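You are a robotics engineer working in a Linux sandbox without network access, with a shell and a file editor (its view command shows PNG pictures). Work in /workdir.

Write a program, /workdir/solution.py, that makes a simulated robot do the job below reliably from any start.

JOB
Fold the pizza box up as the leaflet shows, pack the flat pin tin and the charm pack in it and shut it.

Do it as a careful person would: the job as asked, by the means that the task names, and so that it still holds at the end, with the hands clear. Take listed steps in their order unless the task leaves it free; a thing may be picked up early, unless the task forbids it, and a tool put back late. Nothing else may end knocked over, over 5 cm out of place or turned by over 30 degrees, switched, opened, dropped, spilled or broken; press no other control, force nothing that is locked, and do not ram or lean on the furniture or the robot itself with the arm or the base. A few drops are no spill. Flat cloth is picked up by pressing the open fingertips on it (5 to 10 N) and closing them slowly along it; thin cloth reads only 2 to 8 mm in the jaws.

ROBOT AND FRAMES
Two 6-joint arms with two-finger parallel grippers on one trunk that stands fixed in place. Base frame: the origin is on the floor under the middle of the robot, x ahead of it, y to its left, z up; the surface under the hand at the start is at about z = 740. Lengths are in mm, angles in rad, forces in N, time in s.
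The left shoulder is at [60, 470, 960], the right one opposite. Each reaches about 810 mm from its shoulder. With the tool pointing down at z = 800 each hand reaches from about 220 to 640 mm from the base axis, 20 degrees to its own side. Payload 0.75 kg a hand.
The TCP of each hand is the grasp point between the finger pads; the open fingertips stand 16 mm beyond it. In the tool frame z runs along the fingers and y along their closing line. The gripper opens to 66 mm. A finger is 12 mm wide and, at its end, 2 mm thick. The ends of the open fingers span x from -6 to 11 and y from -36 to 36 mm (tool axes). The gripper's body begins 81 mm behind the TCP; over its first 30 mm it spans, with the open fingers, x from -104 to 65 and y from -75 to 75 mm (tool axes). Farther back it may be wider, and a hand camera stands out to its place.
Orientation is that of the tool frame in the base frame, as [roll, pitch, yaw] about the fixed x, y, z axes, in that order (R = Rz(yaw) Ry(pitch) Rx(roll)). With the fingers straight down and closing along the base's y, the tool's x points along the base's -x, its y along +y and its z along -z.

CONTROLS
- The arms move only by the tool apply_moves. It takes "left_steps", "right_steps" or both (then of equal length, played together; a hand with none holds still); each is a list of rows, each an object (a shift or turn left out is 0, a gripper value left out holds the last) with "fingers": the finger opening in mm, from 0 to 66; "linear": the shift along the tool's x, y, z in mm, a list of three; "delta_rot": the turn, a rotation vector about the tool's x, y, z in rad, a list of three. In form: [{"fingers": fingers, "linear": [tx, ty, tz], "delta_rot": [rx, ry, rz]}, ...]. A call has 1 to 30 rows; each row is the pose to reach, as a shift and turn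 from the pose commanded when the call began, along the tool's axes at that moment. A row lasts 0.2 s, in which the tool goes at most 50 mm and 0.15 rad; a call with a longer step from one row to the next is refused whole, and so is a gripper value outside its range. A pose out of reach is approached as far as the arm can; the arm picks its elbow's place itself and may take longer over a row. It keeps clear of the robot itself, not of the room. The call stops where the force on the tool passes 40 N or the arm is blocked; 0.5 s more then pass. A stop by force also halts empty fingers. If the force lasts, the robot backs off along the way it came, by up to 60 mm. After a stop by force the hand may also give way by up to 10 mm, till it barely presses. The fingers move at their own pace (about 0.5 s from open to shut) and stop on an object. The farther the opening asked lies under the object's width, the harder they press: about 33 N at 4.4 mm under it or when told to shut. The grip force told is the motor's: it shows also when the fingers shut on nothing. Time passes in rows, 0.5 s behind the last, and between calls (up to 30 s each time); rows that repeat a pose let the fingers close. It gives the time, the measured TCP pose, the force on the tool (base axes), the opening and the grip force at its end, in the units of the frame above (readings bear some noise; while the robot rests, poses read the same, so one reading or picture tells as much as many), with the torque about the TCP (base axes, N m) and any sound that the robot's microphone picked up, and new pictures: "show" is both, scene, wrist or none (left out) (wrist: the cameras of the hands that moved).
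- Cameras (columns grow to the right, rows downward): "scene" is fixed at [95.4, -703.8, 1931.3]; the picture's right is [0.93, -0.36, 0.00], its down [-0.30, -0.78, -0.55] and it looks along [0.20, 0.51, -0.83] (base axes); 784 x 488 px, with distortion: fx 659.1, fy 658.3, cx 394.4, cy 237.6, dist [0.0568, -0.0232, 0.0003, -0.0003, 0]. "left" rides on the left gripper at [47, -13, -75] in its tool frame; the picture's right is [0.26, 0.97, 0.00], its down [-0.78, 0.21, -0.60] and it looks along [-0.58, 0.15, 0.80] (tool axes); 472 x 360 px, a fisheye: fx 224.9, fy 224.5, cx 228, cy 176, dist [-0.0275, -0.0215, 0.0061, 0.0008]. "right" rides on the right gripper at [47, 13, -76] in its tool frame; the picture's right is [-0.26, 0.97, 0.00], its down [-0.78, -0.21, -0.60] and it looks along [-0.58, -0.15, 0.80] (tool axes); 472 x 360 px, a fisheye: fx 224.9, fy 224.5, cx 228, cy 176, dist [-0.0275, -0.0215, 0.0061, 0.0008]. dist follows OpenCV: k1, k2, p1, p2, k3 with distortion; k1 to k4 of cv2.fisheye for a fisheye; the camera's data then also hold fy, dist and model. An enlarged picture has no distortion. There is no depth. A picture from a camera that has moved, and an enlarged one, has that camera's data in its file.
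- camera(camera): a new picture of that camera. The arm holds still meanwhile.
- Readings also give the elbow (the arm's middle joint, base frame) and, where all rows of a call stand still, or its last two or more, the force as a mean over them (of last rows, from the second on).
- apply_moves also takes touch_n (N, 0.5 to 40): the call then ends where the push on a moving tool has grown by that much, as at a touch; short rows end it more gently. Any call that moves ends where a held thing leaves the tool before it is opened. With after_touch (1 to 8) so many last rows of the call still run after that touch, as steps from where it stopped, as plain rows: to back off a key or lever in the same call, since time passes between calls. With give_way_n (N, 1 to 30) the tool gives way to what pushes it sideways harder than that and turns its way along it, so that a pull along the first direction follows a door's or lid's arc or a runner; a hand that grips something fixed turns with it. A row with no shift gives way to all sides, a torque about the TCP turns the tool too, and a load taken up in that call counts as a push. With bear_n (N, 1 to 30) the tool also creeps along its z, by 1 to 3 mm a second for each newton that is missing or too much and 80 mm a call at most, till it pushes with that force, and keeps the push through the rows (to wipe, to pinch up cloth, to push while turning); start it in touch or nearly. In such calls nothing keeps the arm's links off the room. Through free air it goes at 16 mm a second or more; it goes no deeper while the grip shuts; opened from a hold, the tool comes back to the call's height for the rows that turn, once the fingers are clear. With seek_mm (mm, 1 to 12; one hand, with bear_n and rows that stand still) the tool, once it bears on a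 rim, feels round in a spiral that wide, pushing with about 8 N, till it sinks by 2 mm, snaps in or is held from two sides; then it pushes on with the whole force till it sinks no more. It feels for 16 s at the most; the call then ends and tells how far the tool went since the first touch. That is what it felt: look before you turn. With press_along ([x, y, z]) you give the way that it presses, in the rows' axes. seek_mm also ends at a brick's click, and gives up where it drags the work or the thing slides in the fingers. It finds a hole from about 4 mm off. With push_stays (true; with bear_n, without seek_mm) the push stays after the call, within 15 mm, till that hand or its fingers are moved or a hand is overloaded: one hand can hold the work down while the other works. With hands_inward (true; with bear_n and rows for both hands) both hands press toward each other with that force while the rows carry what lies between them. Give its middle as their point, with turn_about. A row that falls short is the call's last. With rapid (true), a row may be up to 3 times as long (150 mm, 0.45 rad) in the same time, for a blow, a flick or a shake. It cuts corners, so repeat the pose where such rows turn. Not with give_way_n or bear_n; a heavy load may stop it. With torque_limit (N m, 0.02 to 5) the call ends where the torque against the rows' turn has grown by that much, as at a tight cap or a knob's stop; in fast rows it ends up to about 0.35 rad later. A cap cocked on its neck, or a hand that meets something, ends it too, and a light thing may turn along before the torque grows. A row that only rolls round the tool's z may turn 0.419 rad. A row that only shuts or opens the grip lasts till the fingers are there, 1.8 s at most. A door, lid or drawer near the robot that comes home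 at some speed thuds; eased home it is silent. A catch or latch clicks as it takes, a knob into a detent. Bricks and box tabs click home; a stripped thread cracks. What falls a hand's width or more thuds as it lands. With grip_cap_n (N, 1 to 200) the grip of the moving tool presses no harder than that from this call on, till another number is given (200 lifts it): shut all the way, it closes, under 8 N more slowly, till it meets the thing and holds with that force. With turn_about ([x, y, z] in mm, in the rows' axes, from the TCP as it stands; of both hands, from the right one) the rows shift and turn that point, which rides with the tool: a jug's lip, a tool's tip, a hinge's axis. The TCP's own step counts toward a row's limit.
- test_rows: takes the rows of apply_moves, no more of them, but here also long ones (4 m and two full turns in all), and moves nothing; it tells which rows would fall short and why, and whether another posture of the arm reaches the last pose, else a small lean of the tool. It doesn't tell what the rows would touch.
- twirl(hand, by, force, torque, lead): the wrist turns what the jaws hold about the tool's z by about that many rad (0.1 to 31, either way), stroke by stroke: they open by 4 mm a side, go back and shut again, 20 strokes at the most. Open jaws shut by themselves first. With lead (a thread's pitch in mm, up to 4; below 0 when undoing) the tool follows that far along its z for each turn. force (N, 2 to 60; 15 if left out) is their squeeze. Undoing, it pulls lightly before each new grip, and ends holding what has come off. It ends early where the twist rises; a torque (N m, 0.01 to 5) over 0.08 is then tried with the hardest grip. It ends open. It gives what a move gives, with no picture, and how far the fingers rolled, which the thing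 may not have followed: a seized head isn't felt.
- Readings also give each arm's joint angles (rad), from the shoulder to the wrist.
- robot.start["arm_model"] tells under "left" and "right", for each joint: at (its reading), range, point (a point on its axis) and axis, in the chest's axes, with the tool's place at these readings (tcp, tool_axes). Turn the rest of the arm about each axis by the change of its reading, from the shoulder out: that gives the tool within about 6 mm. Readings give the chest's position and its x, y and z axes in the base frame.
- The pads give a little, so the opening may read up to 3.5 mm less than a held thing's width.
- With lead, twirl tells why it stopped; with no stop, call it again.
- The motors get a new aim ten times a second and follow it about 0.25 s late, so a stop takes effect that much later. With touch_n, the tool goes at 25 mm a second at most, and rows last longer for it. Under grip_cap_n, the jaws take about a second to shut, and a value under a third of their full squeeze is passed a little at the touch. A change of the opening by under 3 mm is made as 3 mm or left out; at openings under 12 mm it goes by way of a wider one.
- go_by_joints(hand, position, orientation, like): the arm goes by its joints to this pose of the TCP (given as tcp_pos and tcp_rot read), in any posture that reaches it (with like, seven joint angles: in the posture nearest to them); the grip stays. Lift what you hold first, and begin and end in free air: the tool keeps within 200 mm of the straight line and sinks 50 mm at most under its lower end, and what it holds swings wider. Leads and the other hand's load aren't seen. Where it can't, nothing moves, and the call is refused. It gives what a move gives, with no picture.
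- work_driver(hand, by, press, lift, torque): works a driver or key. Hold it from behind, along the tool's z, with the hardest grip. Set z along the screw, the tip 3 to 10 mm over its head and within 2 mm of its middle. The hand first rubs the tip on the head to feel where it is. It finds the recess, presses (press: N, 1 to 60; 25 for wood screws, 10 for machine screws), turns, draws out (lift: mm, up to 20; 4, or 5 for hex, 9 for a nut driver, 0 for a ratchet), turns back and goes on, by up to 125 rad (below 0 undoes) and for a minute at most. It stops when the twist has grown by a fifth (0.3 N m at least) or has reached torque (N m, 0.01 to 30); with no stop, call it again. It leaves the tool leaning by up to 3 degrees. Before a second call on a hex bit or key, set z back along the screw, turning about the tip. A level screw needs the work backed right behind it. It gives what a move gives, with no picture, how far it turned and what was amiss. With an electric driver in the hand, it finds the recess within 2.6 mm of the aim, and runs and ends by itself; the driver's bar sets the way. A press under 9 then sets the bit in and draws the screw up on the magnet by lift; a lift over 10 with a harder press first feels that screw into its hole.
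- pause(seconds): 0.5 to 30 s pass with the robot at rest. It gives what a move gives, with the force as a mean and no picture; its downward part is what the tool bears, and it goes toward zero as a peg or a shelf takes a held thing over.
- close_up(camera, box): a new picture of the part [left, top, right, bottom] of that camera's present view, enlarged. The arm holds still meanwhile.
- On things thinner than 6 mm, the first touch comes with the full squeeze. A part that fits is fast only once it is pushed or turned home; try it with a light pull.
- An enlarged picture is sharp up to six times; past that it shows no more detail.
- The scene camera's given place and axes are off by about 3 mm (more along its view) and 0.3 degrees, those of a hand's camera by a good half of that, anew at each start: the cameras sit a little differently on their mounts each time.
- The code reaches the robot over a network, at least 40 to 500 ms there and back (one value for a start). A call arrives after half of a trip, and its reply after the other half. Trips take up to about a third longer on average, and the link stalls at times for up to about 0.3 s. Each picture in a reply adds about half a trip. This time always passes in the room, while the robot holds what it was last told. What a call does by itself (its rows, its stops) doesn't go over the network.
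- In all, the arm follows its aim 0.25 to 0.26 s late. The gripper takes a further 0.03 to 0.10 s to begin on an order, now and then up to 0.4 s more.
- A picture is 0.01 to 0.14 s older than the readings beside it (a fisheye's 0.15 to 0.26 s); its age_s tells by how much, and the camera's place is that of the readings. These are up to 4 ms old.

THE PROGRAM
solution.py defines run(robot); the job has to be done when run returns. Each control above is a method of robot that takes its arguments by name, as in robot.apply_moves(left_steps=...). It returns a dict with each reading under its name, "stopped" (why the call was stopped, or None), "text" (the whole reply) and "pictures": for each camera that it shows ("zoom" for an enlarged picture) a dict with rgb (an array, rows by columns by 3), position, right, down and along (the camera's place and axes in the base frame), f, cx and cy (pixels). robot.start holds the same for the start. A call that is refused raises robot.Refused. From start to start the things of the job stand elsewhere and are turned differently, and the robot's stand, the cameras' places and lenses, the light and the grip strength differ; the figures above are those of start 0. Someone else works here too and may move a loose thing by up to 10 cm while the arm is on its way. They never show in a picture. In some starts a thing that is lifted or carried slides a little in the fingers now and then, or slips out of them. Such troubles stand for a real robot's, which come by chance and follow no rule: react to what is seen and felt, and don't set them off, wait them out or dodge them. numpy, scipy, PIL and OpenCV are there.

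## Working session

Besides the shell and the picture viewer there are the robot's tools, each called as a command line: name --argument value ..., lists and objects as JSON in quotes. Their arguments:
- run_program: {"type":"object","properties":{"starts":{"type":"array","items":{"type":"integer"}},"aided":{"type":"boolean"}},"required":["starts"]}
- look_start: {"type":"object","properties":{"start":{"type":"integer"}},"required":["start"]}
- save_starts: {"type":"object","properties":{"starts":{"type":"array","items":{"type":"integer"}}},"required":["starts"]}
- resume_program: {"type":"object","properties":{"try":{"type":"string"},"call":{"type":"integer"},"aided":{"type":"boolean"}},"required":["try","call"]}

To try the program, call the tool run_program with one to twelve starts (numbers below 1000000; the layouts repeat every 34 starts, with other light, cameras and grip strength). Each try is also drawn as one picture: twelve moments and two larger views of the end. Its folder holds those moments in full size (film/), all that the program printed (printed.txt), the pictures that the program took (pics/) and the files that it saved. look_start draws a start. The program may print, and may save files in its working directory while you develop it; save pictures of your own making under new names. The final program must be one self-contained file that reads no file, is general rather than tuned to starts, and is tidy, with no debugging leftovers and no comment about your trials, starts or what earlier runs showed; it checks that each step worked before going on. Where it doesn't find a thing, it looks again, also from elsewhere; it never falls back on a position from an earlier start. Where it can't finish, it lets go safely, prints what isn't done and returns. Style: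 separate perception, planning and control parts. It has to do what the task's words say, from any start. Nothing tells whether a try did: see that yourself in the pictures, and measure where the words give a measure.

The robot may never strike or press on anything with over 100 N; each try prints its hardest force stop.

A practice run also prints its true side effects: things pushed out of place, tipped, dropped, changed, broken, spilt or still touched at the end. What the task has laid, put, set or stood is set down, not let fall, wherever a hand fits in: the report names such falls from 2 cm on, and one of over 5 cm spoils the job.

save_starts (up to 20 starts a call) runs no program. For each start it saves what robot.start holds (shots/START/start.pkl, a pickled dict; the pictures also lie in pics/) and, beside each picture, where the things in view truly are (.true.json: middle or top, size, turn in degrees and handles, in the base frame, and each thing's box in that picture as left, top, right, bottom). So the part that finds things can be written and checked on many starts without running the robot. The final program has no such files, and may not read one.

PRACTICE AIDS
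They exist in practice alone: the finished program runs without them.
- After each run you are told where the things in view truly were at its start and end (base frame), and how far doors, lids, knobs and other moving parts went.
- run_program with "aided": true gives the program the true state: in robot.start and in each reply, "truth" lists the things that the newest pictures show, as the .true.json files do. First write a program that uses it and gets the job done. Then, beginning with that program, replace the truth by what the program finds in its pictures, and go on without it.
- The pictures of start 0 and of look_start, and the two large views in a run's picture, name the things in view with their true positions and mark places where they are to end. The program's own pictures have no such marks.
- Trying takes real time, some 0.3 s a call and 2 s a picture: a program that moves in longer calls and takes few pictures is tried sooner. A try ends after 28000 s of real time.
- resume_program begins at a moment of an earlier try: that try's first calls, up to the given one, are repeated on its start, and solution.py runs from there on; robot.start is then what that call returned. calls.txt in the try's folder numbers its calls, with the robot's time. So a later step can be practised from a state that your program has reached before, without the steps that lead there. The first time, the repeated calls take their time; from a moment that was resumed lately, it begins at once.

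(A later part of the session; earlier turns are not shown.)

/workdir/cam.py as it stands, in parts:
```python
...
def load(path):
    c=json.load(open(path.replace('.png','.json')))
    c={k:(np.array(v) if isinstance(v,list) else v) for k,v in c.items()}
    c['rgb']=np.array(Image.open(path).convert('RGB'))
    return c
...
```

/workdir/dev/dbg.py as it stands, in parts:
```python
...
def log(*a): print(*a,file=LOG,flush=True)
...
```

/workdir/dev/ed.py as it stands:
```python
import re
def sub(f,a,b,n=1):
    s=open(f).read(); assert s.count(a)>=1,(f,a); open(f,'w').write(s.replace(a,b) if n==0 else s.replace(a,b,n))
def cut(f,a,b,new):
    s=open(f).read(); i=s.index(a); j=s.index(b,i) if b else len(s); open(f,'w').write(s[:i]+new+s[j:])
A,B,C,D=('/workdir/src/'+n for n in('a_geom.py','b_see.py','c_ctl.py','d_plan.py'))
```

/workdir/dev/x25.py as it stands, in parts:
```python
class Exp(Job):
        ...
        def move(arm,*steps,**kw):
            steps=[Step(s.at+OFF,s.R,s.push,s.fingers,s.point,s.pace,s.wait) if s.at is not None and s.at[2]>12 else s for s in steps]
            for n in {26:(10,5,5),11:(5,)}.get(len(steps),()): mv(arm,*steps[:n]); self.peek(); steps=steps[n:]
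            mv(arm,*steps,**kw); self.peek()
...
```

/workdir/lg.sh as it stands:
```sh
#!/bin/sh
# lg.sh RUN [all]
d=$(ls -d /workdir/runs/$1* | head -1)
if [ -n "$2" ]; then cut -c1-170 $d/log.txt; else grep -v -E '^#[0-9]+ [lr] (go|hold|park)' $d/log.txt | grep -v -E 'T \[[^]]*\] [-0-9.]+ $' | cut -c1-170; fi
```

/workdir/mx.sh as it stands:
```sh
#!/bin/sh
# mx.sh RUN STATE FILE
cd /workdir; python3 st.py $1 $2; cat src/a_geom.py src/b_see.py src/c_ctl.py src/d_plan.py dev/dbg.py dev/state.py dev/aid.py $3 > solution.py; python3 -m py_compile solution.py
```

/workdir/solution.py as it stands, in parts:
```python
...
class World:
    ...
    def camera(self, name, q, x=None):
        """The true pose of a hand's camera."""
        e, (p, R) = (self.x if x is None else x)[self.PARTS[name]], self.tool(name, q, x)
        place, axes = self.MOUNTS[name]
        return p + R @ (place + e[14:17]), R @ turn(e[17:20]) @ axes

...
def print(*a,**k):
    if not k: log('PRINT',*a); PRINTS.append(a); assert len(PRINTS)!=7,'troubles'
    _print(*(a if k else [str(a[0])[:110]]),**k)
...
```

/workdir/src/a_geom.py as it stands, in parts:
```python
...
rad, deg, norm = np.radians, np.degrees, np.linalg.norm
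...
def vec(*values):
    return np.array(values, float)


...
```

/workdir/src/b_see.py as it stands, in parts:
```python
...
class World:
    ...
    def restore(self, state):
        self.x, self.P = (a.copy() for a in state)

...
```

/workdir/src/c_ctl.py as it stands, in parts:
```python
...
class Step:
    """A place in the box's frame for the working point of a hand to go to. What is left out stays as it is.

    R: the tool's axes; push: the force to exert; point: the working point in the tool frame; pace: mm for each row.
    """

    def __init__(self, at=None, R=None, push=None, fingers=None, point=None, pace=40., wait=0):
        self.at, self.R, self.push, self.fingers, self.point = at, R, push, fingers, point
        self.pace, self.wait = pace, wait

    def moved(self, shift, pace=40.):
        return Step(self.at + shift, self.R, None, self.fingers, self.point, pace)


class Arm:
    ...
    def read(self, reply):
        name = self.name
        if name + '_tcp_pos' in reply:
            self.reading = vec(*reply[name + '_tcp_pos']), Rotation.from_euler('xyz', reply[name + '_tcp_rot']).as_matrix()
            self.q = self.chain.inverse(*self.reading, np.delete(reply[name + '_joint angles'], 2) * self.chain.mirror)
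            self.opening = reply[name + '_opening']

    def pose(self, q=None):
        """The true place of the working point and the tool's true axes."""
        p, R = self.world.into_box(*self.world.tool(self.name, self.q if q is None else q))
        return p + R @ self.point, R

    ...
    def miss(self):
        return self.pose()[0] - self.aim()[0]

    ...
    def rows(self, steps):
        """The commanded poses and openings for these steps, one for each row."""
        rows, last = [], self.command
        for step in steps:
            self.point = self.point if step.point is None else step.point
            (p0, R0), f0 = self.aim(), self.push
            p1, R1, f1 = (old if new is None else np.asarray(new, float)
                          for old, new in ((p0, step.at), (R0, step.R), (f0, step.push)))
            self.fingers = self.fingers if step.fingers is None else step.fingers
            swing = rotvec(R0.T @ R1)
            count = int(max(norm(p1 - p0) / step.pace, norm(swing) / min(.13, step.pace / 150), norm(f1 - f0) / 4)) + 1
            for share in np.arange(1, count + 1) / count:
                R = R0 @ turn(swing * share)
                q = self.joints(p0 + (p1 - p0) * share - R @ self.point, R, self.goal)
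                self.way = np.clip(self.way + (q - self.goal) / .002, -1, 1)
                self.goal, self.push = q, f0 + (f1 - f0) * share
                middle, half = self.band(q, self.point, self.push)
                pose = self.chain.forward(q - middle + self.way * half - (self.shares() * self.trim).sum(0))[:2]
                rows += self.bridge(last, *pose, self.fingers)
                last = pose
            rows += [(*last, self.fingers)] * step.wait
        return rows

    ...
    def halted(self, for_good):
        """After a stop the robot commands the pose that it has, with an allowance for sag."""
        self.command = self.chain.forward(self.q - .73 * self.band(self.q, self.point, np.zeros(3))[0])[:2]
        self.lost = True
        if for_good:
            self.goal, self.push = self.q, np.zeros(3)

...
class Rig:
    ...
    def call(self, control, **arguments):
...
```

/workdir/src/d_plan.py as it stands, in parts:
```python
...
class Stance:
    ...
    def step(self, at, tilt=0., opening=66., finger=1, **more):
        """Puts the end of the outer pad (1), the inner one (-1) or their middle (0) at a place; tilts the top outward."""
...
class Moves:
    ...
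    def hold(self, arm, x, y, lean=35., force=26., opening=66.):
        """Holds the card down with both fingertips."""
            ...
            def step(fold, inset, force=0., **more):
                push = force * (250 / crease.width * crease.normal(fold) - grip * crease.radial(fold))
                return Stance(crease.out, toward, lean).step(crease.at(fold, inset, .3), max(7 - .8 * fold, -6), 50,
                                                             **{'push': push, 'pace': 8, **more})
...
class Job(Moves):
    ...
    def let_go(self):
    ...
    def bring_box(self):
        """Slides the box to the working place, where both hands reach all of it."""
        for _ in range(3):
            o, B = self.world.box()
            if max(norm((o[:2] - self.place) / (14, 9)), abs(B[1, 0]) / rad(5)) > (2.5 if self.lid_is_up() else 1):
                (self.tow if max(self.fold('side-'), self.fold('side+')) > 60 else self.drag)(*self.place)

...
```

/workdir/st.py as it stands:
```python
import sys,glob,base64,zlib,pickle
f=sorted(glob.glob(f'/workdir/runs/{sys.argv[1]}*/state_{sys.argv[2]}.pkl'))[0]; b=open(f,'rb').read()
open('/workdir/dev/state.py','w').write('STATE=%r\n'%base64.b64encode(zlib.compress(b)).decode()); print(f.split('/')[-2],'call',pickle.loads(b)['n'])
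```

```bash
cd /workdir && ./lg.sh 117_start20 | sed -E 's/T \[[^]]*\] [-0-9.]+ //' | awk '/===== fold_front/{p=1} /===== fold_back/{p=0} p' | grep -v back_out | cut -c1-150 | head -120
```

```text
===== fold_front
#160 r release [ -1. -64.  93.] err [2.9 0.  1.3] F [-2. -1. -8.] o 20.4
  #162 S35 lift r n186 q0.80 E [ 1.1  2.9 -0.2] 
  #166 S36 hold l n238 q0.81 E [ 0.7  2.2 -0.1] 
  #170 S37 take_wall r n250 q0.66 E [ 0.5  1.5 -0.3] 
#171 r take_wall [-96. -55.  27.] err [ 0.4 -1.5 -1.7] F [2. 1. 3.] o 2.3
#172 r tip_base [-96. -53.  34.] err [ 0.8 -2.  -0.7] F [2. 0. 5.] o 2.1
#173 r tip_base [-96. -53. 104.] err [2.3 1.2 0.7] F [-1.  0. -8.] o 35.9
#174 l release [ 35. 134.  93.] err [ 1.  -1.3  4.4] F [-3.  1. -7.] o 39.9
  #176 S38 lift l n271 q0.72 h0.67 E [1.  0.9 0.2] side-=85(-1) front wall=8(+0)
  #180 S39 hold r n179 q0.77 E [-0.6  2.3 -0.1] 
  #184 S40 sweep l n206 q0.72 E [-0.5  1.5 -0. ] 
#185 l sweep [92. 60. 39.] err [-3.4 -1.5  0.2] F [ 25. -18.  -7.] o 65.9
#186 l sweep [111.  60. 103.] err [ 1.9 -0.7  6.8] F [-3.  2. -7.] o 65.9
  #189 S41 sweep l n332 q0.71 h0.82 E [0.1 1.2 0. ] side+=92(+1)
  #192 S42 raise_strip l n254 q0.69 E [-0.1  0.2 -0. ] 
#194 l raise_strip [-10.  92.  93.] err [ 0.5  0.6 -1.5] F [-8. 11.  3.] o 23.3
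#195 l follow [-10.  79.  50.] err [ 0.5 -4.  16.5] F [-14.  20.  30.] o 26.0
PRINT Trying again to fold the front wall and latch it: the strip did not roll over
  #201 S43 take_stock l n365 q0.77 h0.92 ALT E [-0.   4.5 -0. ] front wall=51(-6) wall top=38(+6) inner wall=1(+12)
  #203 S44 take_stock r n537 q0.71 h0.69 E [ 1.   4.1 -0.1] front wall=51(-5) wall top=38(+5) inner wall=1(+11)
  #206 S45 hold r n185 q0.78 E [ 0.9  2.6 -0.2] front wall=51(-5) inner wall=1(+11)
  #210 S46 raise_hook l n178 q0.76 E [-0.6 -0.3  0. ] inner wall=1(+5)
#211 l raise_hook [-10. 101.  40.] err [ 0.9 -5.3 13.4] F [  9. -10.  -1.] o 46.6
  !#212 stopped in row 13 (left hand): the force on the tool passed its limit  |  row 13 (left hand): the force on the tool passed its limit at 40 N (
#212 l follow [-7. 73. 74.] err [0. 0. 0.] F [ 5. -4.  2.] o 28.1
PRINT Trying again to fold the front wall and latch it: stopped in row 13 (left hand): the force on the tool passed its limit at 40 N (the readings ar
  #220 S47 take_stock l n361 q0.76 h0.93 E [ 0.5  4.4 -0. ] front ear-=87(-5) front wall=52(-6) wall top=35(+5) inner wall=-1(+11)
  #222 S48 take_stock r n555 q0.69 h0.67 E [ 1.1  3.  -0.1] front ear-=87(-5) front wall=52(-6) wall top=35(+5) inner wall=-1(+11)
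  #225 S49 hold r n187 q0.75 E [ 1.   2.2 -0.2] front ear-=87(-5) front wall=52(-6) wall top=35(+5) inner wall=-1(+11)
  #229 S50 raise_hook l n188 q0.75 E [-0.7 -1.4  0. ] inner wall=-1(+6)
#230 l raise_hook [-10. 101.  40.] err [ 3.6 -2.8 11.8] F [ 10. -10.  -1.] o 44.3
  !#231 stopped in row 4 (left hand): the held thing left the tool; the comman | stopped in row 4 (left hand): the held thing left the tool; the comma
#232 l follow [-10.  79.  48.] err [ 5.9 -4.1 24.1] F [-11.  17.  27.] o 26.7
PRINT Trying again to fold the front wall and latch it: the strip did not roll over
  #240 S51 take_stock l n382 q0.78 h0.94 E [-0.2  3.3 -0.2] front wall=51(-6) wall top=22(+10)
  #242 S52 take_stock r n552 q0.73 h0.69 E [ 0.7  2.9 -0.1] front wall=51(-6) wall top=22(+10)
  #245 S53 hold r n177 q0.77 E [ 0.2  2.  -0.1] front wall=51(-6) wall top=22(+10)
  #249 S54 raise_hook l n241 q0.64 E [-0.9  0.3  0. ] front wall=51(-6) wall top=22(+8)
#250 l raise_hook [-10. 101.  40.] err [ 1.  -1.5  3.6] F [ 14. -12.  -6.] o 39.9
#251 l follow [-10.  79.  49.] err [-0.4 -3.7 16.7] F [-14.  18.  29.] o 27.3
PRINT Trying again to fold the front wall and latch it: the strip did not roll over
  #257 S55 take_stock l n324 q0.68 h0.77 E [ 0.6  0.8 -0.4] side+=89(+2) front wall=51(-8) wall top=17(+12)
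  #259 S56 take_stock r n506 q0.75 h0.61 E [ 1.2  3.3 -0. ] front wall=51(-8) wall top=17(+12)
  #262 S57 hold r n177 q0.77 E [ 1.4  1.9 -0.2] front wall=51(-7) wall top=17(+12)
  #266 S58 raise_strip l n195 q0.67 E [-0.   1.7 -0.1] front wall=51(-8) wall top=17(+11)
#267 l raise_strip [-10.  72.  85.] err [0.5 0.6 0.8] F [-8. 14.  4.] o 49.1
#268 l follow [-10.  79.  50.] err [ 0.3 -0.3 -0.7] F [-3.  9. 16.] o 28.8
#269 l follow [-10.  72.  19.] err [-2.1 -5.5  4.1] F [ 2. -7.  8.] o 42.4
#271 l latch [-10.  98.  17.] err [-0.9 -0.3 -1.8] F [  9. -20.  -5.] o 8.6
  !#272  | heard: click, click
#273 l latch [-10. 131.  77.] err [ 3.4 -1.5  3.6] F [-1.  4. -7.] o 65.9
  #276 S59 latch l n394 q0.62 h0.94 E [ 2.4  3.1 -0.5] side-=91(-2) front wall=90(-0) wall top=80(-1) inner wall=100(+2)
  #279 S60 press_wall l n294 q0.72 E [ 0.3  2.5 -0.2] 
#280 l press_wall [-0. 78. 53.] err [ 1.6 -1.8 -3.3] F [-8.  8. 25.] o 0.0
#281 l press_wall [ -0.  78. 123.] err [-1.2 -1.8  1.7] F [-2.  1. -7.] o 0.0
  #283 S61 press_wall l n316 q0.77 h1.00 E [-0.1  2.7 -0. ] wall top=95(-5) inner wall=84(+6)
== state fold_front at call 283 clock 624.2
===== fold_lid_rim
  #287 S62 take_wall r n231 q0.70 E [1.3 1.7 0. ] 
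#288 r take_wall [-91. -30.  27.] err [ 1.7 -0.8 -1.9] F [1. 0. 4.] o 2.1
#289 r tow [-92.  39. 118.] err [-0.6  2.3  1.4] F [-1. -1. -8.] o 35.9
  #292 S63 tow r n267 q0.66 E [ 0.2  2.6 -0.5] 
  #296 S64 hold l n247 q0.80 E [-0.6  2.1 -0.1] 
  #300 S65 lift_edge r n128 q0.56 E [1.7 5.  1.2] 
#301 r lift_edge [   0. -373.    0.] err [ 2.4 -0.7  0.2] F [-7. -1. 19.] o 50.2
#302 r lift_edge [   0. -368.    0.] err [ 2.7 -4.3  0.2] F [-17. -16.  22.] o 52.7
#302 l lift_edge [-3. 13.  3.] err [-3.8 -1.2  0.9] F [-9. 13. -1.] o 50.0
#304 r lift_edge [   0. -223.  210.] err [ -5.6  10.  -10.1] F [-11.  -9.  -2.] o 50.0
#305 r lift_edge [   0. -374.  160.] err [ 2.2  0.3 -5.9] F [-0.  0. -8.] o 50.0
#305 l lift_edge [-3. 13.  3.] err [-1.4 -0.7  1.4] F [ 4. -6. -0.] o 50.0
  #308 S66 lift r n453 q0.68 h0.73 E [ 0.8 -0.9 -0.3] 
  #312 S67 take_wall r n228 q0.68 E [ 0.8 -0.2 -0.4] 
#313 r take_wall [-91. -30.  27.] err [-3.6  1.5 -5.1] F [2. 2. 6.] o 2.1
#314 r tow [-93. -40. 118.] err [ 2.2  0.3 -7.4] F [-2. -0. -7.] o 36.1
  #317 S68 tow r n267 q0.63 E [ 0.2  0.4 -0.3] 
  #321 S69 hold l n306 q0.76 E [0.1 1.1 0. ] 
  #325 S70 lift_edge r n126 q0.60 E [-1.9  5.4  0.5] 
#326 r lift_edge [   0. -373.    0.] err [-2.9  2.  -0.2] F [-4. -0. 27.] o 50.0
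#327 r lift_edge [   0. -368.    0.] err [-2.5 -1.1  0.1] F [-20. -15.  27.] o 52.5
#327 l lift_edge [ 2. 11.  3.] err [-0.7 -5.2 12.6] F [ 3. -4.  4.] o 50.0
#329 r lift_edge [   0. -223.  210.] err [ -7.4   9.6 -12.1] F [-10.  -9.  -3.] o 50.0
#330 r lift_edge [   0. -374.  160.] err [ 0.2  0.1 -5.4] F [ 0.  0. -8.] o 50.0
#330 l lift_edge [ 2. 11.  3.] err [-0.  -2.9 10.9] F [ 4. -6.  5.] o 50.0
  #333 S71 lift r n456 q0.68 h0.79 E [-0.2 -0.9 -0. ] 
  #337 S72 take_wall r n230 q0.67 E [ 0.5 -0.5 -0.3] 
#338 r take_wall [-91. -30.  27.] err [-4.8 -0.4 -6.4] F [-3. -3.  6.] o 2.1
#339 r tow [-91. -41. 118.] err [ 0.8 -1.4 -5.3] F [-0. -0. -8.] o 36.1
  #342 S73 tow r n272 q0.68 E [ 0.3  1.1 -0.2] 
  #346 S74 hold l n304 q0.81 E [-0.4  1.5 -0.1] 
  #350 S75 lift_edge r n139 q0.53 E [-1.8  5.7  0.5] 
#351 r lift_edge [   0. -373.    0.] err [-3.8  0.6 -0.2] F [-5. -3. 25.] o 50.4
  !#352 stopped in row 6 (right hand): the force on the tool passed its limit  |  row 6 (right hand): the force on the tool passed its limit at 40 N (
#352 r lift_edge [  -4. -372.    0.] err [0. 0. 0.] F [ 0. -2.  7.] o 50.4
#352 l lift_edge [ 1.  7. 14.] err [0. 0. 0.] F [ 6. -6.  0.] o 50.0
PRINT Trying again to lift the lid: stopped in row 6 (right hand): the force on the tool passed its limit at 40 N (the readings are from after the sto
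  #360 S76 take_stock l n407 q0.79 E [ 0.5  3.2 -0.4] 
  #362 S77 take_stock r n444 q0.69 E [ 0.5  2.1 -0.1] 
  #365 S78 hold l n248 q0.91 E [ 0.1  1.3 -0.2] 
  #369 S79 lift_edge r n151 q0.58 E [-1.4  5.2  0.5] 
#370 r lift_edge [   0. -373.    0.] err [-1.   0.7  0.3] F [4. 1. 7.] o 49.8
#371 r lift_edge [   0. -368.    0.] err [-0.9 -1.7  0.3] F [-12. -14.  10.] o 52.3
#371 l lift_edge [ 2. 12.  3.] err [0.1 0.6 0.2] F [-7. 15. 28.] o 49.8
#373 r lift_edge [   0. -223.  210.] err [0.4 1.2 2.8] F [ -3. -11.   2.] o 50.6
#374 r lift_edge [   0. -374.  160.] err [-0.  -1.1  1.2] F [-1. -0. -8.] o 50.4
#374 l lift_edge [ 2. 12.  3.] err [0.1 0.6 0.3] F [-12.  16.  27.] o 49.8
  #377 S80 lift r n438 q0.64 h0.62 E [ 0.9  1.4 -0.2] lid=24(-0)
#379 r twist [-112. -272.   58.] err [-1.1 -0.  -0. ] F [-6. -3. 10.] o 2.1
#381 r twist [ -76. -263.   77.] err [-0.3 -0.3  1.4] F [-7.  4.  3.] o 2.3
#382 r twist [-108. -339.  125.] err [-3.   1.7 -1.2] F [ -1.   2. -10.] o 23.9
  #385 S81 twist r n405 q0.70 h0.54 E [ 0.9  1.  -0.1] wing-=60(+1)
#388 r twist [ 112. -274.   54.] err [-0.1  0.3 -3. ] F [ 1. -1.  4.] o 2.1
#390 r twist [  76. -266.   74.] err [ 0.9 -1.9 -2.3] F [ 11.   0. -10.] o 2.1
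#391 r twist [ 108. -343.  119.] err [-0.7  0.4  1. ] F [-1. -0. -6.] o 23.9
  #394 S82 twist r n411 q0.71 h0.95 E [ 1.3  0.8 -0.1] lid=18(+0) wing+=60(+1)
#396 r twist [   0. -331.   66.] err [-1.5  1.4 -0.5] F [ 0. -0.  5.] o 2.1
#397 r twist [   0. -322.   13.] err [-1.2  2.2  1.2] F [-11.  -4.   6.] o 2.1
#398 r twist [ -12. -381.   90.] err [-1.8  1.1 -1.4] F [-1.  2. -9.] o 24.1
  #401 S83 twist r n424 q0.71 h0.56 E [ 0.7  1.4 -0.2] lid=4(-0) flap=57(+4)
  #404 S84 sweep r n291 q0.66 E [ 0.8  1.5 -0.1] 
```

```bash
cd /workdir && ./lg.sh 117_start23 all | sed -E 's/T \[[^]]*\] [-0-9.]+ //' | awk '/===== pack_things/{p=1} /===== shut/{p=0} p' | cut -c1-170 | head -40
```

```text
===== pack_things
#285 l go [-57. 339.  86.] err [-0.9  0.8  0.2] F [ 0. -1.  6.] o 65.8
  #287 S60 things [0.97, 0.96] [('flat pin tin', [346.0, 292.0, 762.0], [1.5, -1.0], -2), ('charm pack', [406.0, 368.0, 762.0], [4.5, 1.5], 1)]
#288 l pack [-58. 340.   4.] err [ 4.2 -2.8  6.8] F [-13.   7.  20.] o 65.5
#289 l pack [-58. 340.  12.] err [ 0.9 -0.1 -0.4] F [ 8. -2. -2.] o 47.5
#290 l pack [-38.  -0.   6.] err [-2.5 -0.3  0.2] F [-8. 12.  5.] o 47.5
#291 l pack [  0.  45. 125.] err [-1.  -0.7  2.3] F [ 11. -12.  -4.] o 66.0
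  #293 S61 pack l n425 q0.72 E [-0.1 -1.   0.4] 
  #295 S62 things [0.98, 0.43] [('flat pin tin', [366.0, -44.0, 762.0], [1.5, 3.0], -1)]
#296 l go [ 13. 414.  86.] err [-0.2 -0.1  0.2] F [ 2. -1.  6.] o 66.0
  #298 S63 things [0.47, 0.93] [('charm pack', [407.0, 366.0, 762.0], [5.0, -0.5], 1)]
  !#299 stopped in row 12 (left hand): the force on the tool passed its limit  |  row 12 (left hand): the force on the tool passed its limit at 40 N (the readings are fro
#299 l pack [ 21. 406.  27.] err [0. 0. 0.] F [1. 0. 2.] o 66.0
PRINT Trying again to pack the charm pack: stopped in row 12 (left hand): the force on the tool passed its limit at 40 N (the readings are from after the stop); the comma
#300 l back_out [ 21. 406.  27.] err [ 0.7 -0.7  0.2] F [-6.  4.  7.] o 66.0
#301 l go [-20. 270. 150.] err [-3.2  0.  -1.6] F [-10.   6.  -1.] o 66.0
#303 r back_out [  -5. -321.   82.] err [-0.5 -1.4  0.7] F [-3.  2. -9.] o 8.0
#304 r back_out [  -5. -385.   97.] err [-1.2 -0.6  0.8] F [-3.  2. -4.] o 8.0
#305 r go [ -20. -395.  150.] err [0.8 0.6 1.9] F [12. -1. -1.] o 65.5
  #308 S64 take_stock l n516 q0.76 h0.68 E [-1.   0.5  0. ] 
  #310 S65 take_stock r n164 q0.61 h0.77 E [-0.4 -2.   0.1] 
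#311 l go [ 12. 412.  86.] err [ 0.8  1.3 -0.9] F [ 1. -1.  6.] o 66.0
  #313 S66 things [0.54, 0.93] [('charm pack', [374.0, 312.0, 762.0], [2.0, -1.5], -1)]
#314 l go [-22. 359.  86.] err [-0.3  0.2 -1.6] F [ 1. -1.  5.] o 66.0
  #316 S67 things [0.42, 0.95] [('charm pack', [376.0, 313.0, 762.0], [3.5, 0.0], -1)]
#317 l pack [-21. 360.   4.] err [0.4 1.1 7.2] F [-13.   8.  24.] o 66.0
#318 l pack [-21. 360.  12.] err [-1.4  2.   0.4] F [ 8. -6. -3.] o 55.0
#320 l pack [33. -0.  6.] err [ 1.2 -1.3  0.3] F [-15.  17.   5.] o 55.0
#321 l pack [  0.  45. 125.] err [ 1.2 -2.4  0.7] F [ 14. -15.  -1.] o 65.0
  #323 S68 pack l n441 q0.82 E [ 0.1 -0.8  0.2] 
  #325 S69 things [0.98, 0.92] [('flat pin tin', [370.0, -44.0, 762.0], [3.5, 2.0], -1), ('charm pack', [440.0, -46.0, 762.0], [2.0, -1.5], -1)]
== state pack_things at call 325 clock 787.8
```

```bash
cd /workdir && grep -E "#(29[3-9]|30[0-2]) " runs/117_start20/log.txt | cut -c1-250; sed -n 293,303p runs/117_start20/calls.txt | cut -c1-260
```

```text
#293 r go [ -20. -270.  150.] err [-0.7  0.2 -0.9] F [11.  4. -2.] o 65.9
#294 l go [-0. 15. 78.] err [-3.6  4.6 -2.9] F [-10.  15.   3.] o 50.0
  #296 S64 hold l n247 q0.80 T [408. -44.] -0.0 E [-0.6  2.1 -0.1] 
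#297 l hold [-0. 15.  3.] err [-1.6  0.5  0.3] F [-11.  17.  30.] o 49.8
#298 r go [   0. -373.   70.] err [-0.5 -0.4 -6.4] F [3. 1. 5.] o 50.0
  #300 S65 lift_edge r n128 q0.56 T [409. -46.] -0.2 E [1.7 5.  1.2] 
#301 r lift_edge [   0. -373.    0.] err [ 2.4 -0.7  0.2] F [-7. -1. 19.] o 50.2
#302 r lift_edge [   0. -368.    0.] err [ 2.7 -4.3  0.2] F [-17. -16.  22.] o 52.7
#302 l lift_edge [-3. 13.  3.] err [-3.8 -1.2  0.9] F [-9. 13. -1.] o 50.0
293 648.1 s apply_moves
294 650.3 s apply_moves
295 650.7 s camera
296 651.4 s camera
297 655.6 s apply_moves
298 660.0 s apply_moves
299 660.5 s camera
300 661.2 s camera
301 664.6 s apply_moves
302 666.8 s apply_moves
303 673.9 s apply_moves
```

```bash
cd /workdir && cat > /tmp/p.py <<'E'
def run(robot):
    print(robot.start['text'][-900:])
    for k in range(2):
        r=robot.camera(camera='scene'); r=robot.pause(seconds=1); print(r['left_wrist_force'],r['left_tcp_pos'],r['right_tcp_pos'])
E
cp /tmp/p.py solution.py; python3 - <<'E'
import pickle,numpy as np
np.set_printoptions(precision=1,suppress=True,linewidth=150)
for m in pickle.load(open('/workdir/runs/117_start20/moves.pkl','rb')):
    if 284<=m['n']<=324: print(m['n'],m['tag'],m['hand'],(m['q']-m['cmd'])*1000,(m['q']-m['goal'])*1000,m['push'])
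E
```

```text
284 go left [ 3.5 38.8  4.2  0.2 -2.5 -4.6] [ -0.6  -4.5   7.1  -1.6 -11.6   3.3] [0. 0. 0.]
285 go right [-5.  -4.  16.7  5.7  7.7 -8.4] [-3.7 -4.1 -1.9  2.3  4.4  1.1] [0. 0. 0.]
288 take_wall right [ 1.5  5.4 -5.5 -5.9  6.  15.1] [-4.5  7.  -4.6 -1.4  1.1 11.4] [0. 0. 0.]
289 tow right [ 2.2 40.7 11.5 -0.8 -1.3  1.3] [ 5.   1.1 -7.  -5.2  3.4 10.4] [0. 0. 0.]
290 go right [  5.4   0.2  22.2   0.8 -13.8   5.6] [-0.5 -1.1  3.1 -3.6 -8.3  1.7] [0. 0. 0.]
293 go right [ 5.6 36.  -1.4 -3.2 -5.2  2.9] [-0.2  3.5 -1.1  2.   3.7 -1.7] [0. 0. 0.]
294 go left [ 5.8 -2.9 24.8 -2.5  5.4  6.1] [ 2.2 -8.6 24.6 -7.1  0.5 12.7] [0. 0. 0.]
297 hold left [  1.9 -57.4 -11.   -4.2  -1.1  -1.1] [-2.7 -1.9  1.4  5.3  5.5  0.1] [  0.   0. -26.]
298 go right [  8.5  22.  -11.4 -15.6   8.4  17.3] [  2.8  24.8 -10.2 -11.6   4.3  13.2] [0. 0. 0.]
301 lift_edge right [  3.2   9.9   1.6 -10.   13.1  18.5] [ -3.6   4.7 -11.2  -1.5   8.    9.4] [ 0.  0. -3.]
302 lift_edge right [-31.7  10.2   6.5 -28.4  10.9  11.6] [-10.    4.4 -10.6 -16.7   6.7  24.8] [ 0. 11. -3.]
302 lift_edge left [  5.2 -53.7  -5.8   3.    3.   -5.5] [-7.3 -3.6  3.1  4.9  3.1 -4.2] [  0.  -5. -26.]
304 lift_edge right [ -5.   19.7  17.8   7.1 -14.7  -7.5] [  6.1  17.5   3.4  41.7 -13.8   5. ] [  0.    4.8 -10. ]
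305 lift_edge right [ 3.5 58.9  7.8 -1.3 -5.9  0.2] [ -3.3  24.7 -11.7   5.7   1.7  -8.9] [0. 0. 0.]
305 lift_edge left [  1.8 -59.3  -9.8  -8.6  -5.6   3.2] [-2.8 -3.9  2.5  0.9  1.1  4.4] [  0.   0. -26.]
306 go right [ 6.7 23.2  9.6 -5.8 -6.1 12.2] [ -0.1  15.8 -10.    2.8   1.4   3. ] [0. 0. 0.]
309 go left [ 11.9 -39.6   2.  -54.1 -12.8  34.4] [ 16.5 -77.2  -0.8 -55.4  -8.5  36. ] [0. 0. 0.]
310 go right [ -7.6  17.2  14.8  19.4   6.3 -24.5] [ -4.9   8.1  -0.9  16.3  -0.7 -15.4] [0. 0. 0.]
313 take_wall right [ -1.2  22.8  -8.3  22.9   7.  -19.4] [  2.4  13.7  -3.2  30.    0.4 -29.1] [0. 0. 0.]
314 tow right [ -1.8  64.4   3.9  14.2  -3.3 -10.8] [ -5.5  23.4 -11.5   5.9   2.6  -0.9] [0. 0. 0.]
315 go right [ 2.3 23.2  9.3  4.7 -4.1  3.1] [-4.5 12.9 -6.7 -3.6  2.6 -6.7] [0. 0. 0.]
318 go right [ 17.5  59.5  -9.9  -8.2 -11.5  12.6] [12.5 25.7 -5.1 -0.3 -5.7  5.5] [0. 0. 0.]
319 go left [  1.8 -86.7  10.    2.6  -4.4  -7.1] [ -2.8 -88.9   7.2   0.9  -9.5  -9.4] [0. 0. 0.]
322 hold left [  2.1 -78.1 -12.9  -7.5  -6.8   2.1] [ -1.2 -20.9  -0.5   1.3   3.7   3.3] [  0.   0. -26.]
323 go right [ 3.8 23.8 -4.9 -6.9 -3.5  9.8] [-4.9 17.1  2.4  0.8 -9.1  0.3] [0. 0. 0.]
```

resume_program --try "117_start20" --call 297

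```text
start 20: the program ran to its end; ended at 662 s after 4 calls; force stops 1, the hardest at 40 N; side effects: swap box is still touched; picture: runs/118_start20/film.png
truly, at the start (base frame, mm): pizza box middle [440.0, -140.0, 741.0], turned 180.0 degrees; flat pin tin middle [329.0, 186.0, 756.0], turned -75.0 degrees; pizza box inside top [440.0, -142.0, 743.0], turned 180.0 degrees; charm pack middle [417.0, 217.0, 756.0], turned -66.0 degrees; pizza box right side middle [324.0, -140.0, 741.0], turned to 0.0 degrees (shut 90.0, open 0.0); pizza box back wall middle [440.0, -262.0, 741.0], turned to -0.0 degrees (shut 90.0, open 0.0); pizza box front wall middle [440.0, -19.0, 741.0], turned to -0.0 degrees (shut 90.0, open 0.0); pizza box right back ear middle [324.0, -261.0, 741.0], turned to 0.0 degrees (shut 90.0, open 0.0); pizza box right front ear middle [324.0, -18.0, 741.0], turned to -0.0 degrees (shut 90.0, open 0.0); notions board middle [373.0, 201.0, 744.0], turned -71.0 degrees; pizza box wall top middle [440.0, 9.0, 741.0], turned to -0.0 degrees (shut 90.0, open 0.0); pizza box left side middle [556.0, -140.0, 741.0], turned to 0.0 degrees (shut 90.0, open 0.0); pizza box inner wall middle [440.0, 36.0, 741.0], turned to 0.0 degrees (shut 90.0, open 0.0); pizza box left back ear middle [556.0, -261.0, 741.0], turned to 0.0 degrees (shut 90.0, open 0.0); pizza box left front ear middle [556.0, -18.0, 741.0], turned to -0.0 degrees (shut 90.0, open 0.0); pizza box lid middle [440.0, -378.0, 741.0], turned to 0.0 degrees (shut 90.0, open 0.0)
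truly, at the end (base frame, mm): pizza box middle [409.0, -45.0, 741.0], turned 180.0 degrees; flat pin tin middle [329.0, 186.0, 756.0], turned -75.0 degrees; pizza box inside top [409.0, -47.0, 743.0], turned 180.0 degrees; charm pack middle [417.0, 217.0, 756.0], turned -66.0 degrees; pizza box inner wall middle [409.0, 44.0, 766.0], turned to 84.4 degrees (shut 90.0, open 0.0); pizza box front wall middle [409.0, 52.0, 766.0], turned to 89.5 degrees (shut 90.0, open 0.0); pizza box wall top middle [409.0, 48.0, 790.0], turned to 94.8 degrees (shut 90.0, open 0.0); pizza box right side middle [317.0, -45.0, 766.0], turned to 89.7 degrees (shut 90.0, open 0.0); pizza box left side middle [500.0, -45.0, 766.0], turned to 91.5 degrees (shut 90.0, open 0.0); pizza box right front ear middle [347.0, 48.0, 766.0], turned to 89.6 degrees (shut 90.0, open 0.0); pizza box right back ear middle [344.0, -138.0, 766.0], turned to 90.0 degrees (shut 90.0, open 0.0); pizza box left back ear middle [472.0, -140.0, 765.0], turned to 87.5 degrees (shut 90.0, open 0.0); pizza box back wall middle [408.0, -167.0, 742.0], turned to 1.2 degrees (shut 90.0, open 0.0); pizza box lid middle [408.0, -283.0, 742.0], turned to -1.3 degrees (shut 90.0, open 0.0); pizza box right lid wing middle [302.0, -286.0, 743.0], turned to 1.3 degrees (shut 90.0, open 0.0); pizza box lid flap middle [408.0, -394.0, 742.0], turned to 0.4 degrees (shut 90.0, open 0.0)
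truly, parts that move: pizza box right side turns from 90 (shut) to 0 (open) degrees: 0 at the start, 0 to 151.6 on the way, 89.7 at the end; pizza box back wall turns from 90 (shut) to 0 (open) degrees: -0 at the start, -0 to 15.3 on the way, 1.2 at the end; pizza box front wall turns from 90 (shut) to 0 (open) degrees: -0 at the start, -0 to 91.4 on the way, 89.5 at the end; pizza box right back ear turns from 90 (shut) to 0 (open) degrees: 0 at the start, -37.5 to 164.2 on the way, 90 at the end; pizza box right front ear turns from 90 (shut) to 0 (open) degrees: -0 at the start, -37.1 to 163.9 on the way, 89.6 at the end; pizza box wall top turns from 90 (shut) to 0 (open) degrees: -0 at the start, -0 to 98.1 on the way, 94.8 at the end; pizza box left side turns from 90 (shut) to 0 (open) degrees: 0 at the start, 0 to 153.4 on the way, 91.5 at the end; pizza box inner wall turns from 90 (shut) to 0 (open) degrees: 0 at the start, -10.5 to 108.5 on the way, 84.4 at the end
clock: 655.6
left_tcp_pos: [403.4, -35.5, 757.7]
left_tcp_rot: [3.1, 0.334, 1.534]
left_wrist_force: [-12.5, 17.0, 28.4]
left_wrist_torque: [0.11, -0.29, 0.2]
left_opening: 49.8
left_grasp_force: 0.1
left_joint angles: [0.916, 0.99, 0.0, 1.025, 0.236, 0.855, -0.815]
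left_elbow: [231.9, 244.9, 1075.1]
right_tcp_pos: [384.9, -309.5, 906.0]
right_tcp_rot: [-3.134, 0.253, -1.593]
right_wrist_force: [11.5, 4.4, -3.0]
right_wrist_torque: [-0.06, -0.32, -0.04]
right_opening: 65.9
right_grasp_force: 0.1
right_joint angles: [0.332, 0.082, 0.0, 2.032, 0.288, 0.951, -1.377]
right_elbow: [138.9, -442.9, 1254.1]
left joints allow a turn about the tool's z of: [2.094, -3.84]
chest position: [-0.5, 0.1, 960.0]
chest axes: [[1.0, 0.0, 0.0004], [0.0, 1.0, -0.0001], [-0.0004, 0.0001, 1.0]]
stops so far: 1, the hardest at 40 N
[6.9, -9.9, 3.3] [403.4, -35.8, 758.0] [384.8, -309.6, 905.8]
[7.2, -9.6, 2.7] [403.4, -35.8, 758.0] [384.8, -309.6, 905.8]
```

```bash
cd /workdir && python3 - <<'E'
import pickle,numpy as np,glob
np.set_printoptions(precision=0,suppress=True,linewidth=150)
out=[]
for f in sorted(glob.glob('runs/*/moves.pkl')):
    if int(f[5:8])<90: continue
    try: M=pickle.load(open(f,'rb'))
    except Exception: continue
    for i,m in enumerate(M):
        F=np.linalg.norm(m['F'])
        if F>34:
            nxt=next((k for k in M[i+1:] if k['hand']==m['hand'] and k['tag'] in('go','release')),None)
            out.append((round(F,1),f[5:16],m['n'],m['tag'],m['hand'][0],None if nxt is None else int(np.abs(nxt['q']-nxt['goal'])[:3].max()*1000)))
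for o in sorted(out)[::-1][:40]: print(*o)
print(len(out))
E
cat > solution.py <<'E'
def run(robot):
    for k in range(3):
        r=robot.camera(camera='scene'); print(r['text'][-200:],list(r)[:6])
    r=robot.apply_moves(right_steps=[{}]); print(r['left_wrist_force'],r['text'][-250:])
E
```

```text
39.0 117_start20 195 follow l 4
37.2 117_start19 87 hold l 10
36.9 092_start2/ 353 tuck_flap r 3
36.8 117_start20 196 back_out l 4
36.8 105_start30 195 follow l 6
36.7 117_start20 251 follow l 4
36.6 117_start20 327 lift_edge r 16
36.4 110_start15 304 follow l 2
36.4 095_start18 345 lower_lid r 4
36.0 117_start20 297 hold l 77
35.4 110_start15 308 follow l 2
35.1 110_start15 237 follow l 5
35.1 109_start15 162 hold l 14
35.0 095_start30 62 hold l 4
34.8 109_start16 149 hold l 2
34.8 091_start2/ 274 let_go l 67
34.6 103_start30 272 hold r 1
34.5 117_start19 151 hold l 8
34.4 103_start30 254 hold r 4
34.3 112_start15 516 hold r 4
34.3 110_start15 162 hold l 18
34.3 095_start30 233 hold l 3
34.2 100_start30 239 hold r 7
34.2 094_start13 145 hold l 7
34.1 103_start30 223 roll_over l 1
34.0 094_start11 144 hold l 12
26
```

resume_program --try "117_start20" --call 297

```text
start 20: the program ran to its end; ended at 660 s after 4 calls; force stops 0; side effects: swap box is still touched; picture: runs/119_start20/film.png
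truly, at the start (base frame, mm): pizza box middle [440.0, -140.0, 741.0], turned 180.0 degrees; flat pin tin middle [329.0, 186.0, 756.0], turned -75.0 degrees; pizza box inside top [440.0, -142.0, 743.0], turned 180.0 degrees; charm pack middle [417.0, 217.0, 756.0], turned -66.0 degrees; pizza box right side middle [324.0, -140.0, 741.0], turned to 0.0 degrees (shut 90.0, open 0.0); pizza box back wall middle [440.0, -262.0, 741.0], turned to -0.0 degrees (shut 90.0, open 0.0); pizza box front wall middle [440.0, -19.0, 741.0], turned to -0.0 degrees (shut 90.0, open 0.0); pizza box right back ear middle [324.0, -261.0, 741.0], turned to 0.0 degrees (shut 90.0, open 0.0); pizza box right front ear middle [324.0, -18.0, 741.0], turned to -0.0 degrees (shut 90.0, open 0.0); notions board middle [373.0, 201.0, 744.0], turned -71.0 degrees; pizza box wall top middle [440.0, 9.0, 741.0], turned to -0.0 degrees (shut 90.0, open 0.0); pizza box left side middle [556.0, -140.0, 741.0], turned to 0.0 degrees (shut 90.0, open 0.0); pizza box inner wall middle [440.0, 36.0, 741.0], turned to 0.0 degrees (shut 90.0, open 0.0); pizza box left back ear middle [556.0, -261.0, 741.0], turned to 0.0 degrees (shut 90.0, open 0.0); pizza box left front ear middle [556.0, -18.0, 741.0], turned to -0.0 degrees (shut 90.0, open 0.0); pizza box lid middle [440.0, -378.0, 741.0], turned to 0.0 degrees (shut 90.0, open 0.0)
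truly, at the end (base frame, mm): pizza box middle [409.0, -45.0, 741.0], turned 180.0 degrees; flat pin tin middle [329.0, 186.0, 756.0], turned -75.0 degrees; pizza box inside top [409.0, -47.0, 743.0], turned 180.0 degrees; charm pack middle [417.0, 217.0, 756.0], turned -66.0 degrees; pizza box inner wall middle [409.0, 44.0, 766.0], turned to 84.3 degrees (shut 90.0, open 0.0); pizza box front wall middle [409.0, 52.0, 766.0], turned to 89.5 degrees (shut 90.0, open 0.0); pizza box wall top middle [409.0, 48.0, 790.0], turned to 94.8 degrees (shut 90.0, open 0.0); pizza box right side middle [317.0, -45.0, 766.0], turned to 89.7 degrees (shut 90.0, open 0.0); pizza box left side middle [500.0, -45.0, 766.0], turned to 91.5 degrees (shut 90.0, open 0.0); pizza box right back ear middle [344.0, -138.0, 766.0], turned to 90.0 degrees (shut 90.0, open 0.0); pizza box left back ear middle [472.0, -140.0, 765.0], turned to 87.5 degrees (shut 90.0, open 0.0); pizza box back wall middle [408.0, -167.0, 742.0], turned to 1.2 degrees (shut 90.0, open 0.0); pizza box lid middle [408.0, -283.0, 742.0], turned to -1.3 degrees (shut 90.0, open 0.0); pizza box right lid wing middle [302.0, -286.0, 743.0], turned to 1.3 degrees (shut 90.0, open 0.0); pizza box lid flap middle [408.0, -394.0, 742.0], turned to 0.4 degrees (shut 90.0, open 0.0); pizza box left lid wing middle [514.0, -286.0, 743.0], turned to 1.2 degrees (shut 90.0, open 0.0)
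truly, parts that move: pizza box right side turns from 90 (shut) to 0 (open) degrees: 0 at the start, 0 to 89.7 on the way, 89.7 at the end; pizza box back wall turns from 90 (shut) to 0 (open) degrees: -0 at the start, -0 to 1.2 on the way, 1.2 at the end; pizza box front wall turns from 90 (shut) to 0 (open) degrees: -0 at the start, -0 to 89.5 on the way, 89.5 at the end; pizza box right back ear turns from 90 (shut) to 0 (open) degrees: 0 at the start, 0 to 90 on the way, 90 at the end; pizza box right front ear turns from 90 (shut) to 0 (open) degrees: -0 at the start, -0 to -0 on the way, -0 at the end; pizza box wall top turns from 90 (shut) to 0 (open) degrees: -0 at the start, -0 to 94.8 on the way, 94.8 at the end; pizza box left side turns from 90 (shut) to 0 (open) degrees: 0 at the start, 0 to 91.5 on the way, 91.5 at the end; pizza box inner wall turns from 90 (shut) to 0 (open) degrees: 0 at the start, 0 to 84.3 on the way, 84.3 at the end
taken ['stopped', 'text', 'taken', 'pictures']
taken ['stopped', 'text', 'taken', 'pictures']
taken ['stopped', 'text', 'taken', 'pictures']
[6.9, -9.9, 3.3] 374]
right_elbow: [138.9, -442.9, 1254.1]
right joints allow a turn about the tool's z of: [4.363, -1.571]
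chest position: [-0.2, -0.0, 960.0]
chest axes: [[1.0, 0.0, 0.0001], [0.0, 1.0, 0.0], [-0.0001, 0.0, 1.0]]
stops so far: 1, the hardest at 40 N
```

```bash
cd /workdir && python3 - <<'E'
exec(open('dev/ed.py').read())
sub(C,'''    R: the tool's axes; push: the force to exert; point: the working point in the tool frame; pace: mm for each row.
    """

    def __init__(self, at=None, R=None, push=None, fingers=None, point=None, pace=40., wait=0):
        self.at, self.R, self.push, self.fingers, self.point = at, R, push, fingers, point
        self.pace, self.wait = pace, wait
''','''    R: the tool's axes; push: the force to exert; point: the working point in the tool frame; pace: mm for each row;
    wait: rows to stand still after it; relax: whether the motors cease to work against the joints' friction.
    """

    def __init__(self, at=None, R=None, push=None, fingers=None, point=None, pace=40., wait=0, relax=False):
        self.at, self.R, self.push, self.fingers, self.point = at, R, push, fingers, point
        self.pace, self.wait, self.relax = pace, wait, relax
''')
sub(C,"self.way = np.clip(self.way + (q - self.goal) / .002, -1, 1)","self.way = np.zeros(6) if step.relax else np.clip(self.way + (q - self.goal) / .002, -1, 1)")
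sub(C,"self.opening = reply[name + '_opening']","self.opening, self.force = reply[name + '_opening'], vec(*reply[name + '_wrist_force'])")
E
cat > dev/x26.py <<'E'
def run(robot):
    job=restore(robot,Job); a=job.left
    try:
        for relax,forces in ((0,(20,23,26,28,30,32)),(1,(26,29,32,35,38))):
            job.hold(a,0,40,20,15,50)
            for f in forces:
                job.move(a,Step(push=-26*Z if relax else -f*Z,wait=1),Step(push=-f*Z,relax=relax)); F=a.force; p=a.pose()[0]
                job.rig.call('camera',camera='scene'); job.rig.call('camera',camera='scene'); job.rig.call('apply_moves',right_steps=[{}]*3)
                log('R',relax,f,F,norm(F).round(1),a.force,norm(a.force).round(1),a.miss())
                if a.force[2]<10: break
            for b in job.rig.arms: b.halted(True)
            job.let_go()
    except Exception: log(traceback.format_exc()[-250:])
E
./mx.sh 117_start20 fold_front dev/x26.py
```

```text
117_start20 call 283
```

resume_program --try "117_start20" --call 283

```text
start 20: the program ran to its end; ended at 659 s after 24 calls; force stops 2, the hardest at 40 N; side effects: swap box is still touched; picture: runs/120_start20/film.png
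truly, at the start (base frame, mm): pizza box middle [440.0, -140.0, 741.0], turned 180.0 degrees; flat pin tin middle [329.0, 186.0, 756.0], turned -75.0 degrees; pizza box inside top [440.0, -142.0, 743.0], turned 180.0 degrees; charm pack middle [417.0, 217.0, 756.0], turned -66.0 degrees; pizza box right side middle [324.0, -140.0, 741.0], turned to 0.0 degrees (shut 90.0, open 0.0); pizza box back wall middle [440.0, -262.0, 741.0], turned to -0.0 degrees (shut 90.0, open 0.0); pizza box front wall middle [440.0, -19.0, 741.0], turned to -0.0 degrees (shut 90.0, open 0.0); pizza box right back ear middle [324.0, -261.0, 741.0], turned to 0.0 degrees (shut 90.0, open 0.0); pizza box right front ear middle [324.0, -18.0, 741.0], turned to -0.0 degrees (shut 90.0, open 0.0); notions board middle [373.0, 201.0, 744.0], turned -71.0 degrees; pizza box wall top middle [440.0, 9.0, 741.0], turned to -0.0 degrees (shut 90.0, open 0.0); pizza box left side middle [556.0, -140.0, 741.0], turned to 0.0 degrees (shut 90.0, open 0.0); pizza box inner wall middle [440.0, 36.0, 741.0], turned to 0.0 degrees (shut 90.0, open 0.0); pizza box left back ear middle [556.0, -261.0, 741.0], turned to 0.0 degrees (shut 90.0, open 0.0); pizza box left front ear middle [556.0, -18.0, 741.0], turned to -0.0 degrees (shut 90.0, open 0.0); pizza box lid middle [440.0, -378.0, 741.0], turned to 0.0 degrees (shut 90.0, open 0.0)
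truly, at the end (base frame, mm): pizza box middle [407.0, -115.0, 741.0], turned 180.0 degrees; flat pin tin middle [329.0, 186.0, 756.0], turned -75.0 degrees; pizza box inside top [407.0, -116.0, 743.0], turned 180.0 degrees; charm pack middle [417.0, 217.0, 756.0], turned -66.0 degrees; pizza box inner wall middle [407.0, -25.0, 766.0], turned to 84.4 degrees (shut 90.0, open 0.0); pizza box front wall middle [407.0, -18.0, 766.0], turned to 89.5 degrees (shut 90.0, open 0.0); pizza box wall top middle [407.0, -21.0, 790.0], turned to 94.8 degrees (shut 90.0, open 0.0); pizza box right side middle [316.0, -115.0, 766.0], turned to 91.3 degrees (shut 90.0, open 0.0); pizza box left side middle [498.0, -115.0, 766.0], turned to 91.5 degrees (shut 90.0, open 0.0); pizza box right back ear middle [344.0, -208.0, 765.0], turned to 90.0 degrees (shut 90.0, open 0.0); pizza box left back ear middle [470.0, -209.0, 765.0], turned to 87.5 degrees (shut 90.0, open 0.0); pizza box back wall middle [407.0, -236.0, 742.0], turned to 1.1 degrees (shut 90.0, open 0.0); pizza box lid middle [407.0, -352.0, 742.0], turned to -1.4 degrees (shut 90.0, open 0.0); pizza box right lid wing middle [301.0, -355.0, 742.0], turned to 1.3 degrees (shut 90.0, open 0.0); pizza box lid flap middle [407.0, -463.0, 742.0], turned to 0.1 degrees (shut 90.0, open 0.0); pizza box left lid wing middle [513.0, -355.0, 742.0], turned to 1.2 degrees (shut 90.0, open 0.0)
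truly, parts that move: pizza box right side turns from 90 (shut) to 0 (open) degrees: 0 at the start, 0 to 151.6 on the way, 91.3 at the end; pizza box back wall turns from 90 (shut) to 0 (open) degrees: -0 at the start, -0 to 15.3 on the way, 1.1 at the end; pizza box front wall turns from 90 (shut) to 0 (open) degrees: -0 at the start, -0 to 91.4 on the way, 89.5 at the end; pizza box right back ear turns from 90 (shut) to 0 (open) degrees: 0 at the start, -37.5 to 164.2 on the way, 90 at the end; pizza box right front ear turns from 90 (shut) to 0 (open) degrees: -0 at the start, -37.1 to 163.9 on the way, 89.6 at the end; pizza box wall top turns from 90 (shut) to 0 (open) degrees: -0 at the start, -0 to 98.1 on the way, 94.8 at the end; pizza box left side turns from 90 (shut) to 0 (open) degrees: 0 at the start, 0 to 153.4 on the way, 91.5 at the end; pizza box inner wall turns from 90 (shut) to 0 (open) degrees: 0 at the start, -10.5 to 108.5 on the way, 84.4 at the end
solution.py:1732: RuntimeWarning: Mean of empty slice.
  A=np.array(A); C=np.array(C,float); a=A-A.mean(0); c=C-C.mean(0)
  ret = ret.dtype.type(ret / rcount)
```

```bash
cd /workdir && grep -E "^R|!#|Stopped" runs/120*/log.txt | cut -c1-150
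```

```text
R 0 20 [-10.5  16.1  16.8] 25.5 [-11.1  15.   18.4] 26.2 [-0.2 -1.2  0.5]
R 0 23 [ 6.3 -8.4 19.8] 22.4 [ 5.  -7.3 20.4] 22.2 [-0.1 -1.3  0.4]
R 0 26 [-2.4  4.8 24.3] 24.9 [-2.6  4.7 23.5] 24.1 [-0.1 -1.3  0.4]
R 0 28 [-14.4  20.8  27.5] 37.4 [-15.1  19.9  27.7] 37.3 [ 0.  -1.3  0.3]
R 0 30 [-16.3  21.8  29.7] 40.3 [-15.5  20.6  29.6] 39.3 [-0.  -1.2  0.3]
  !#307 stopped in row 3 (left hand): the force on the tool passed its limit a | n row 3 (left hand): the force on the tool passed its limit at 40 N (
    raise Stopped(reply['stopped'])
<run_path>.Stopped: stopped in row 3 (left hand): the force on the tool passed its limit at 40 N (the readings are from after the stop); the commanded
```

```bash
cd /workdir && cat > dev/x26.py <<'E'
def run(robot):
    job=restore(robot,Job); a=job.left; job.place=job.PACKING_PLACE; job.bring_box()
    try:
        for f,w in ((26,0),(26,0),(26,3),(22,0)):
            job.hold(a,0,15,20,f,50)
            for k in range(3):
                if w or k: job.move(a,Step(wait=w,relax=k==2))
                F=a.force
                job.rig.call('camera',camera='scene'); job.rig.call('apply_moves',right_steps=[{}]*3)
                log('R',f,w,F,a.force,a.miss(),a.way)
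                if a.force[2]<10: break
            for b in job.rig.arms: b.halted(True)
            job.let_go()
    except Exception: log(traceback.format_exc()[-250:])
E
./mx.sh 117_start20 fold_front dev/x26.py
```

```text
117_start20 call 283
```

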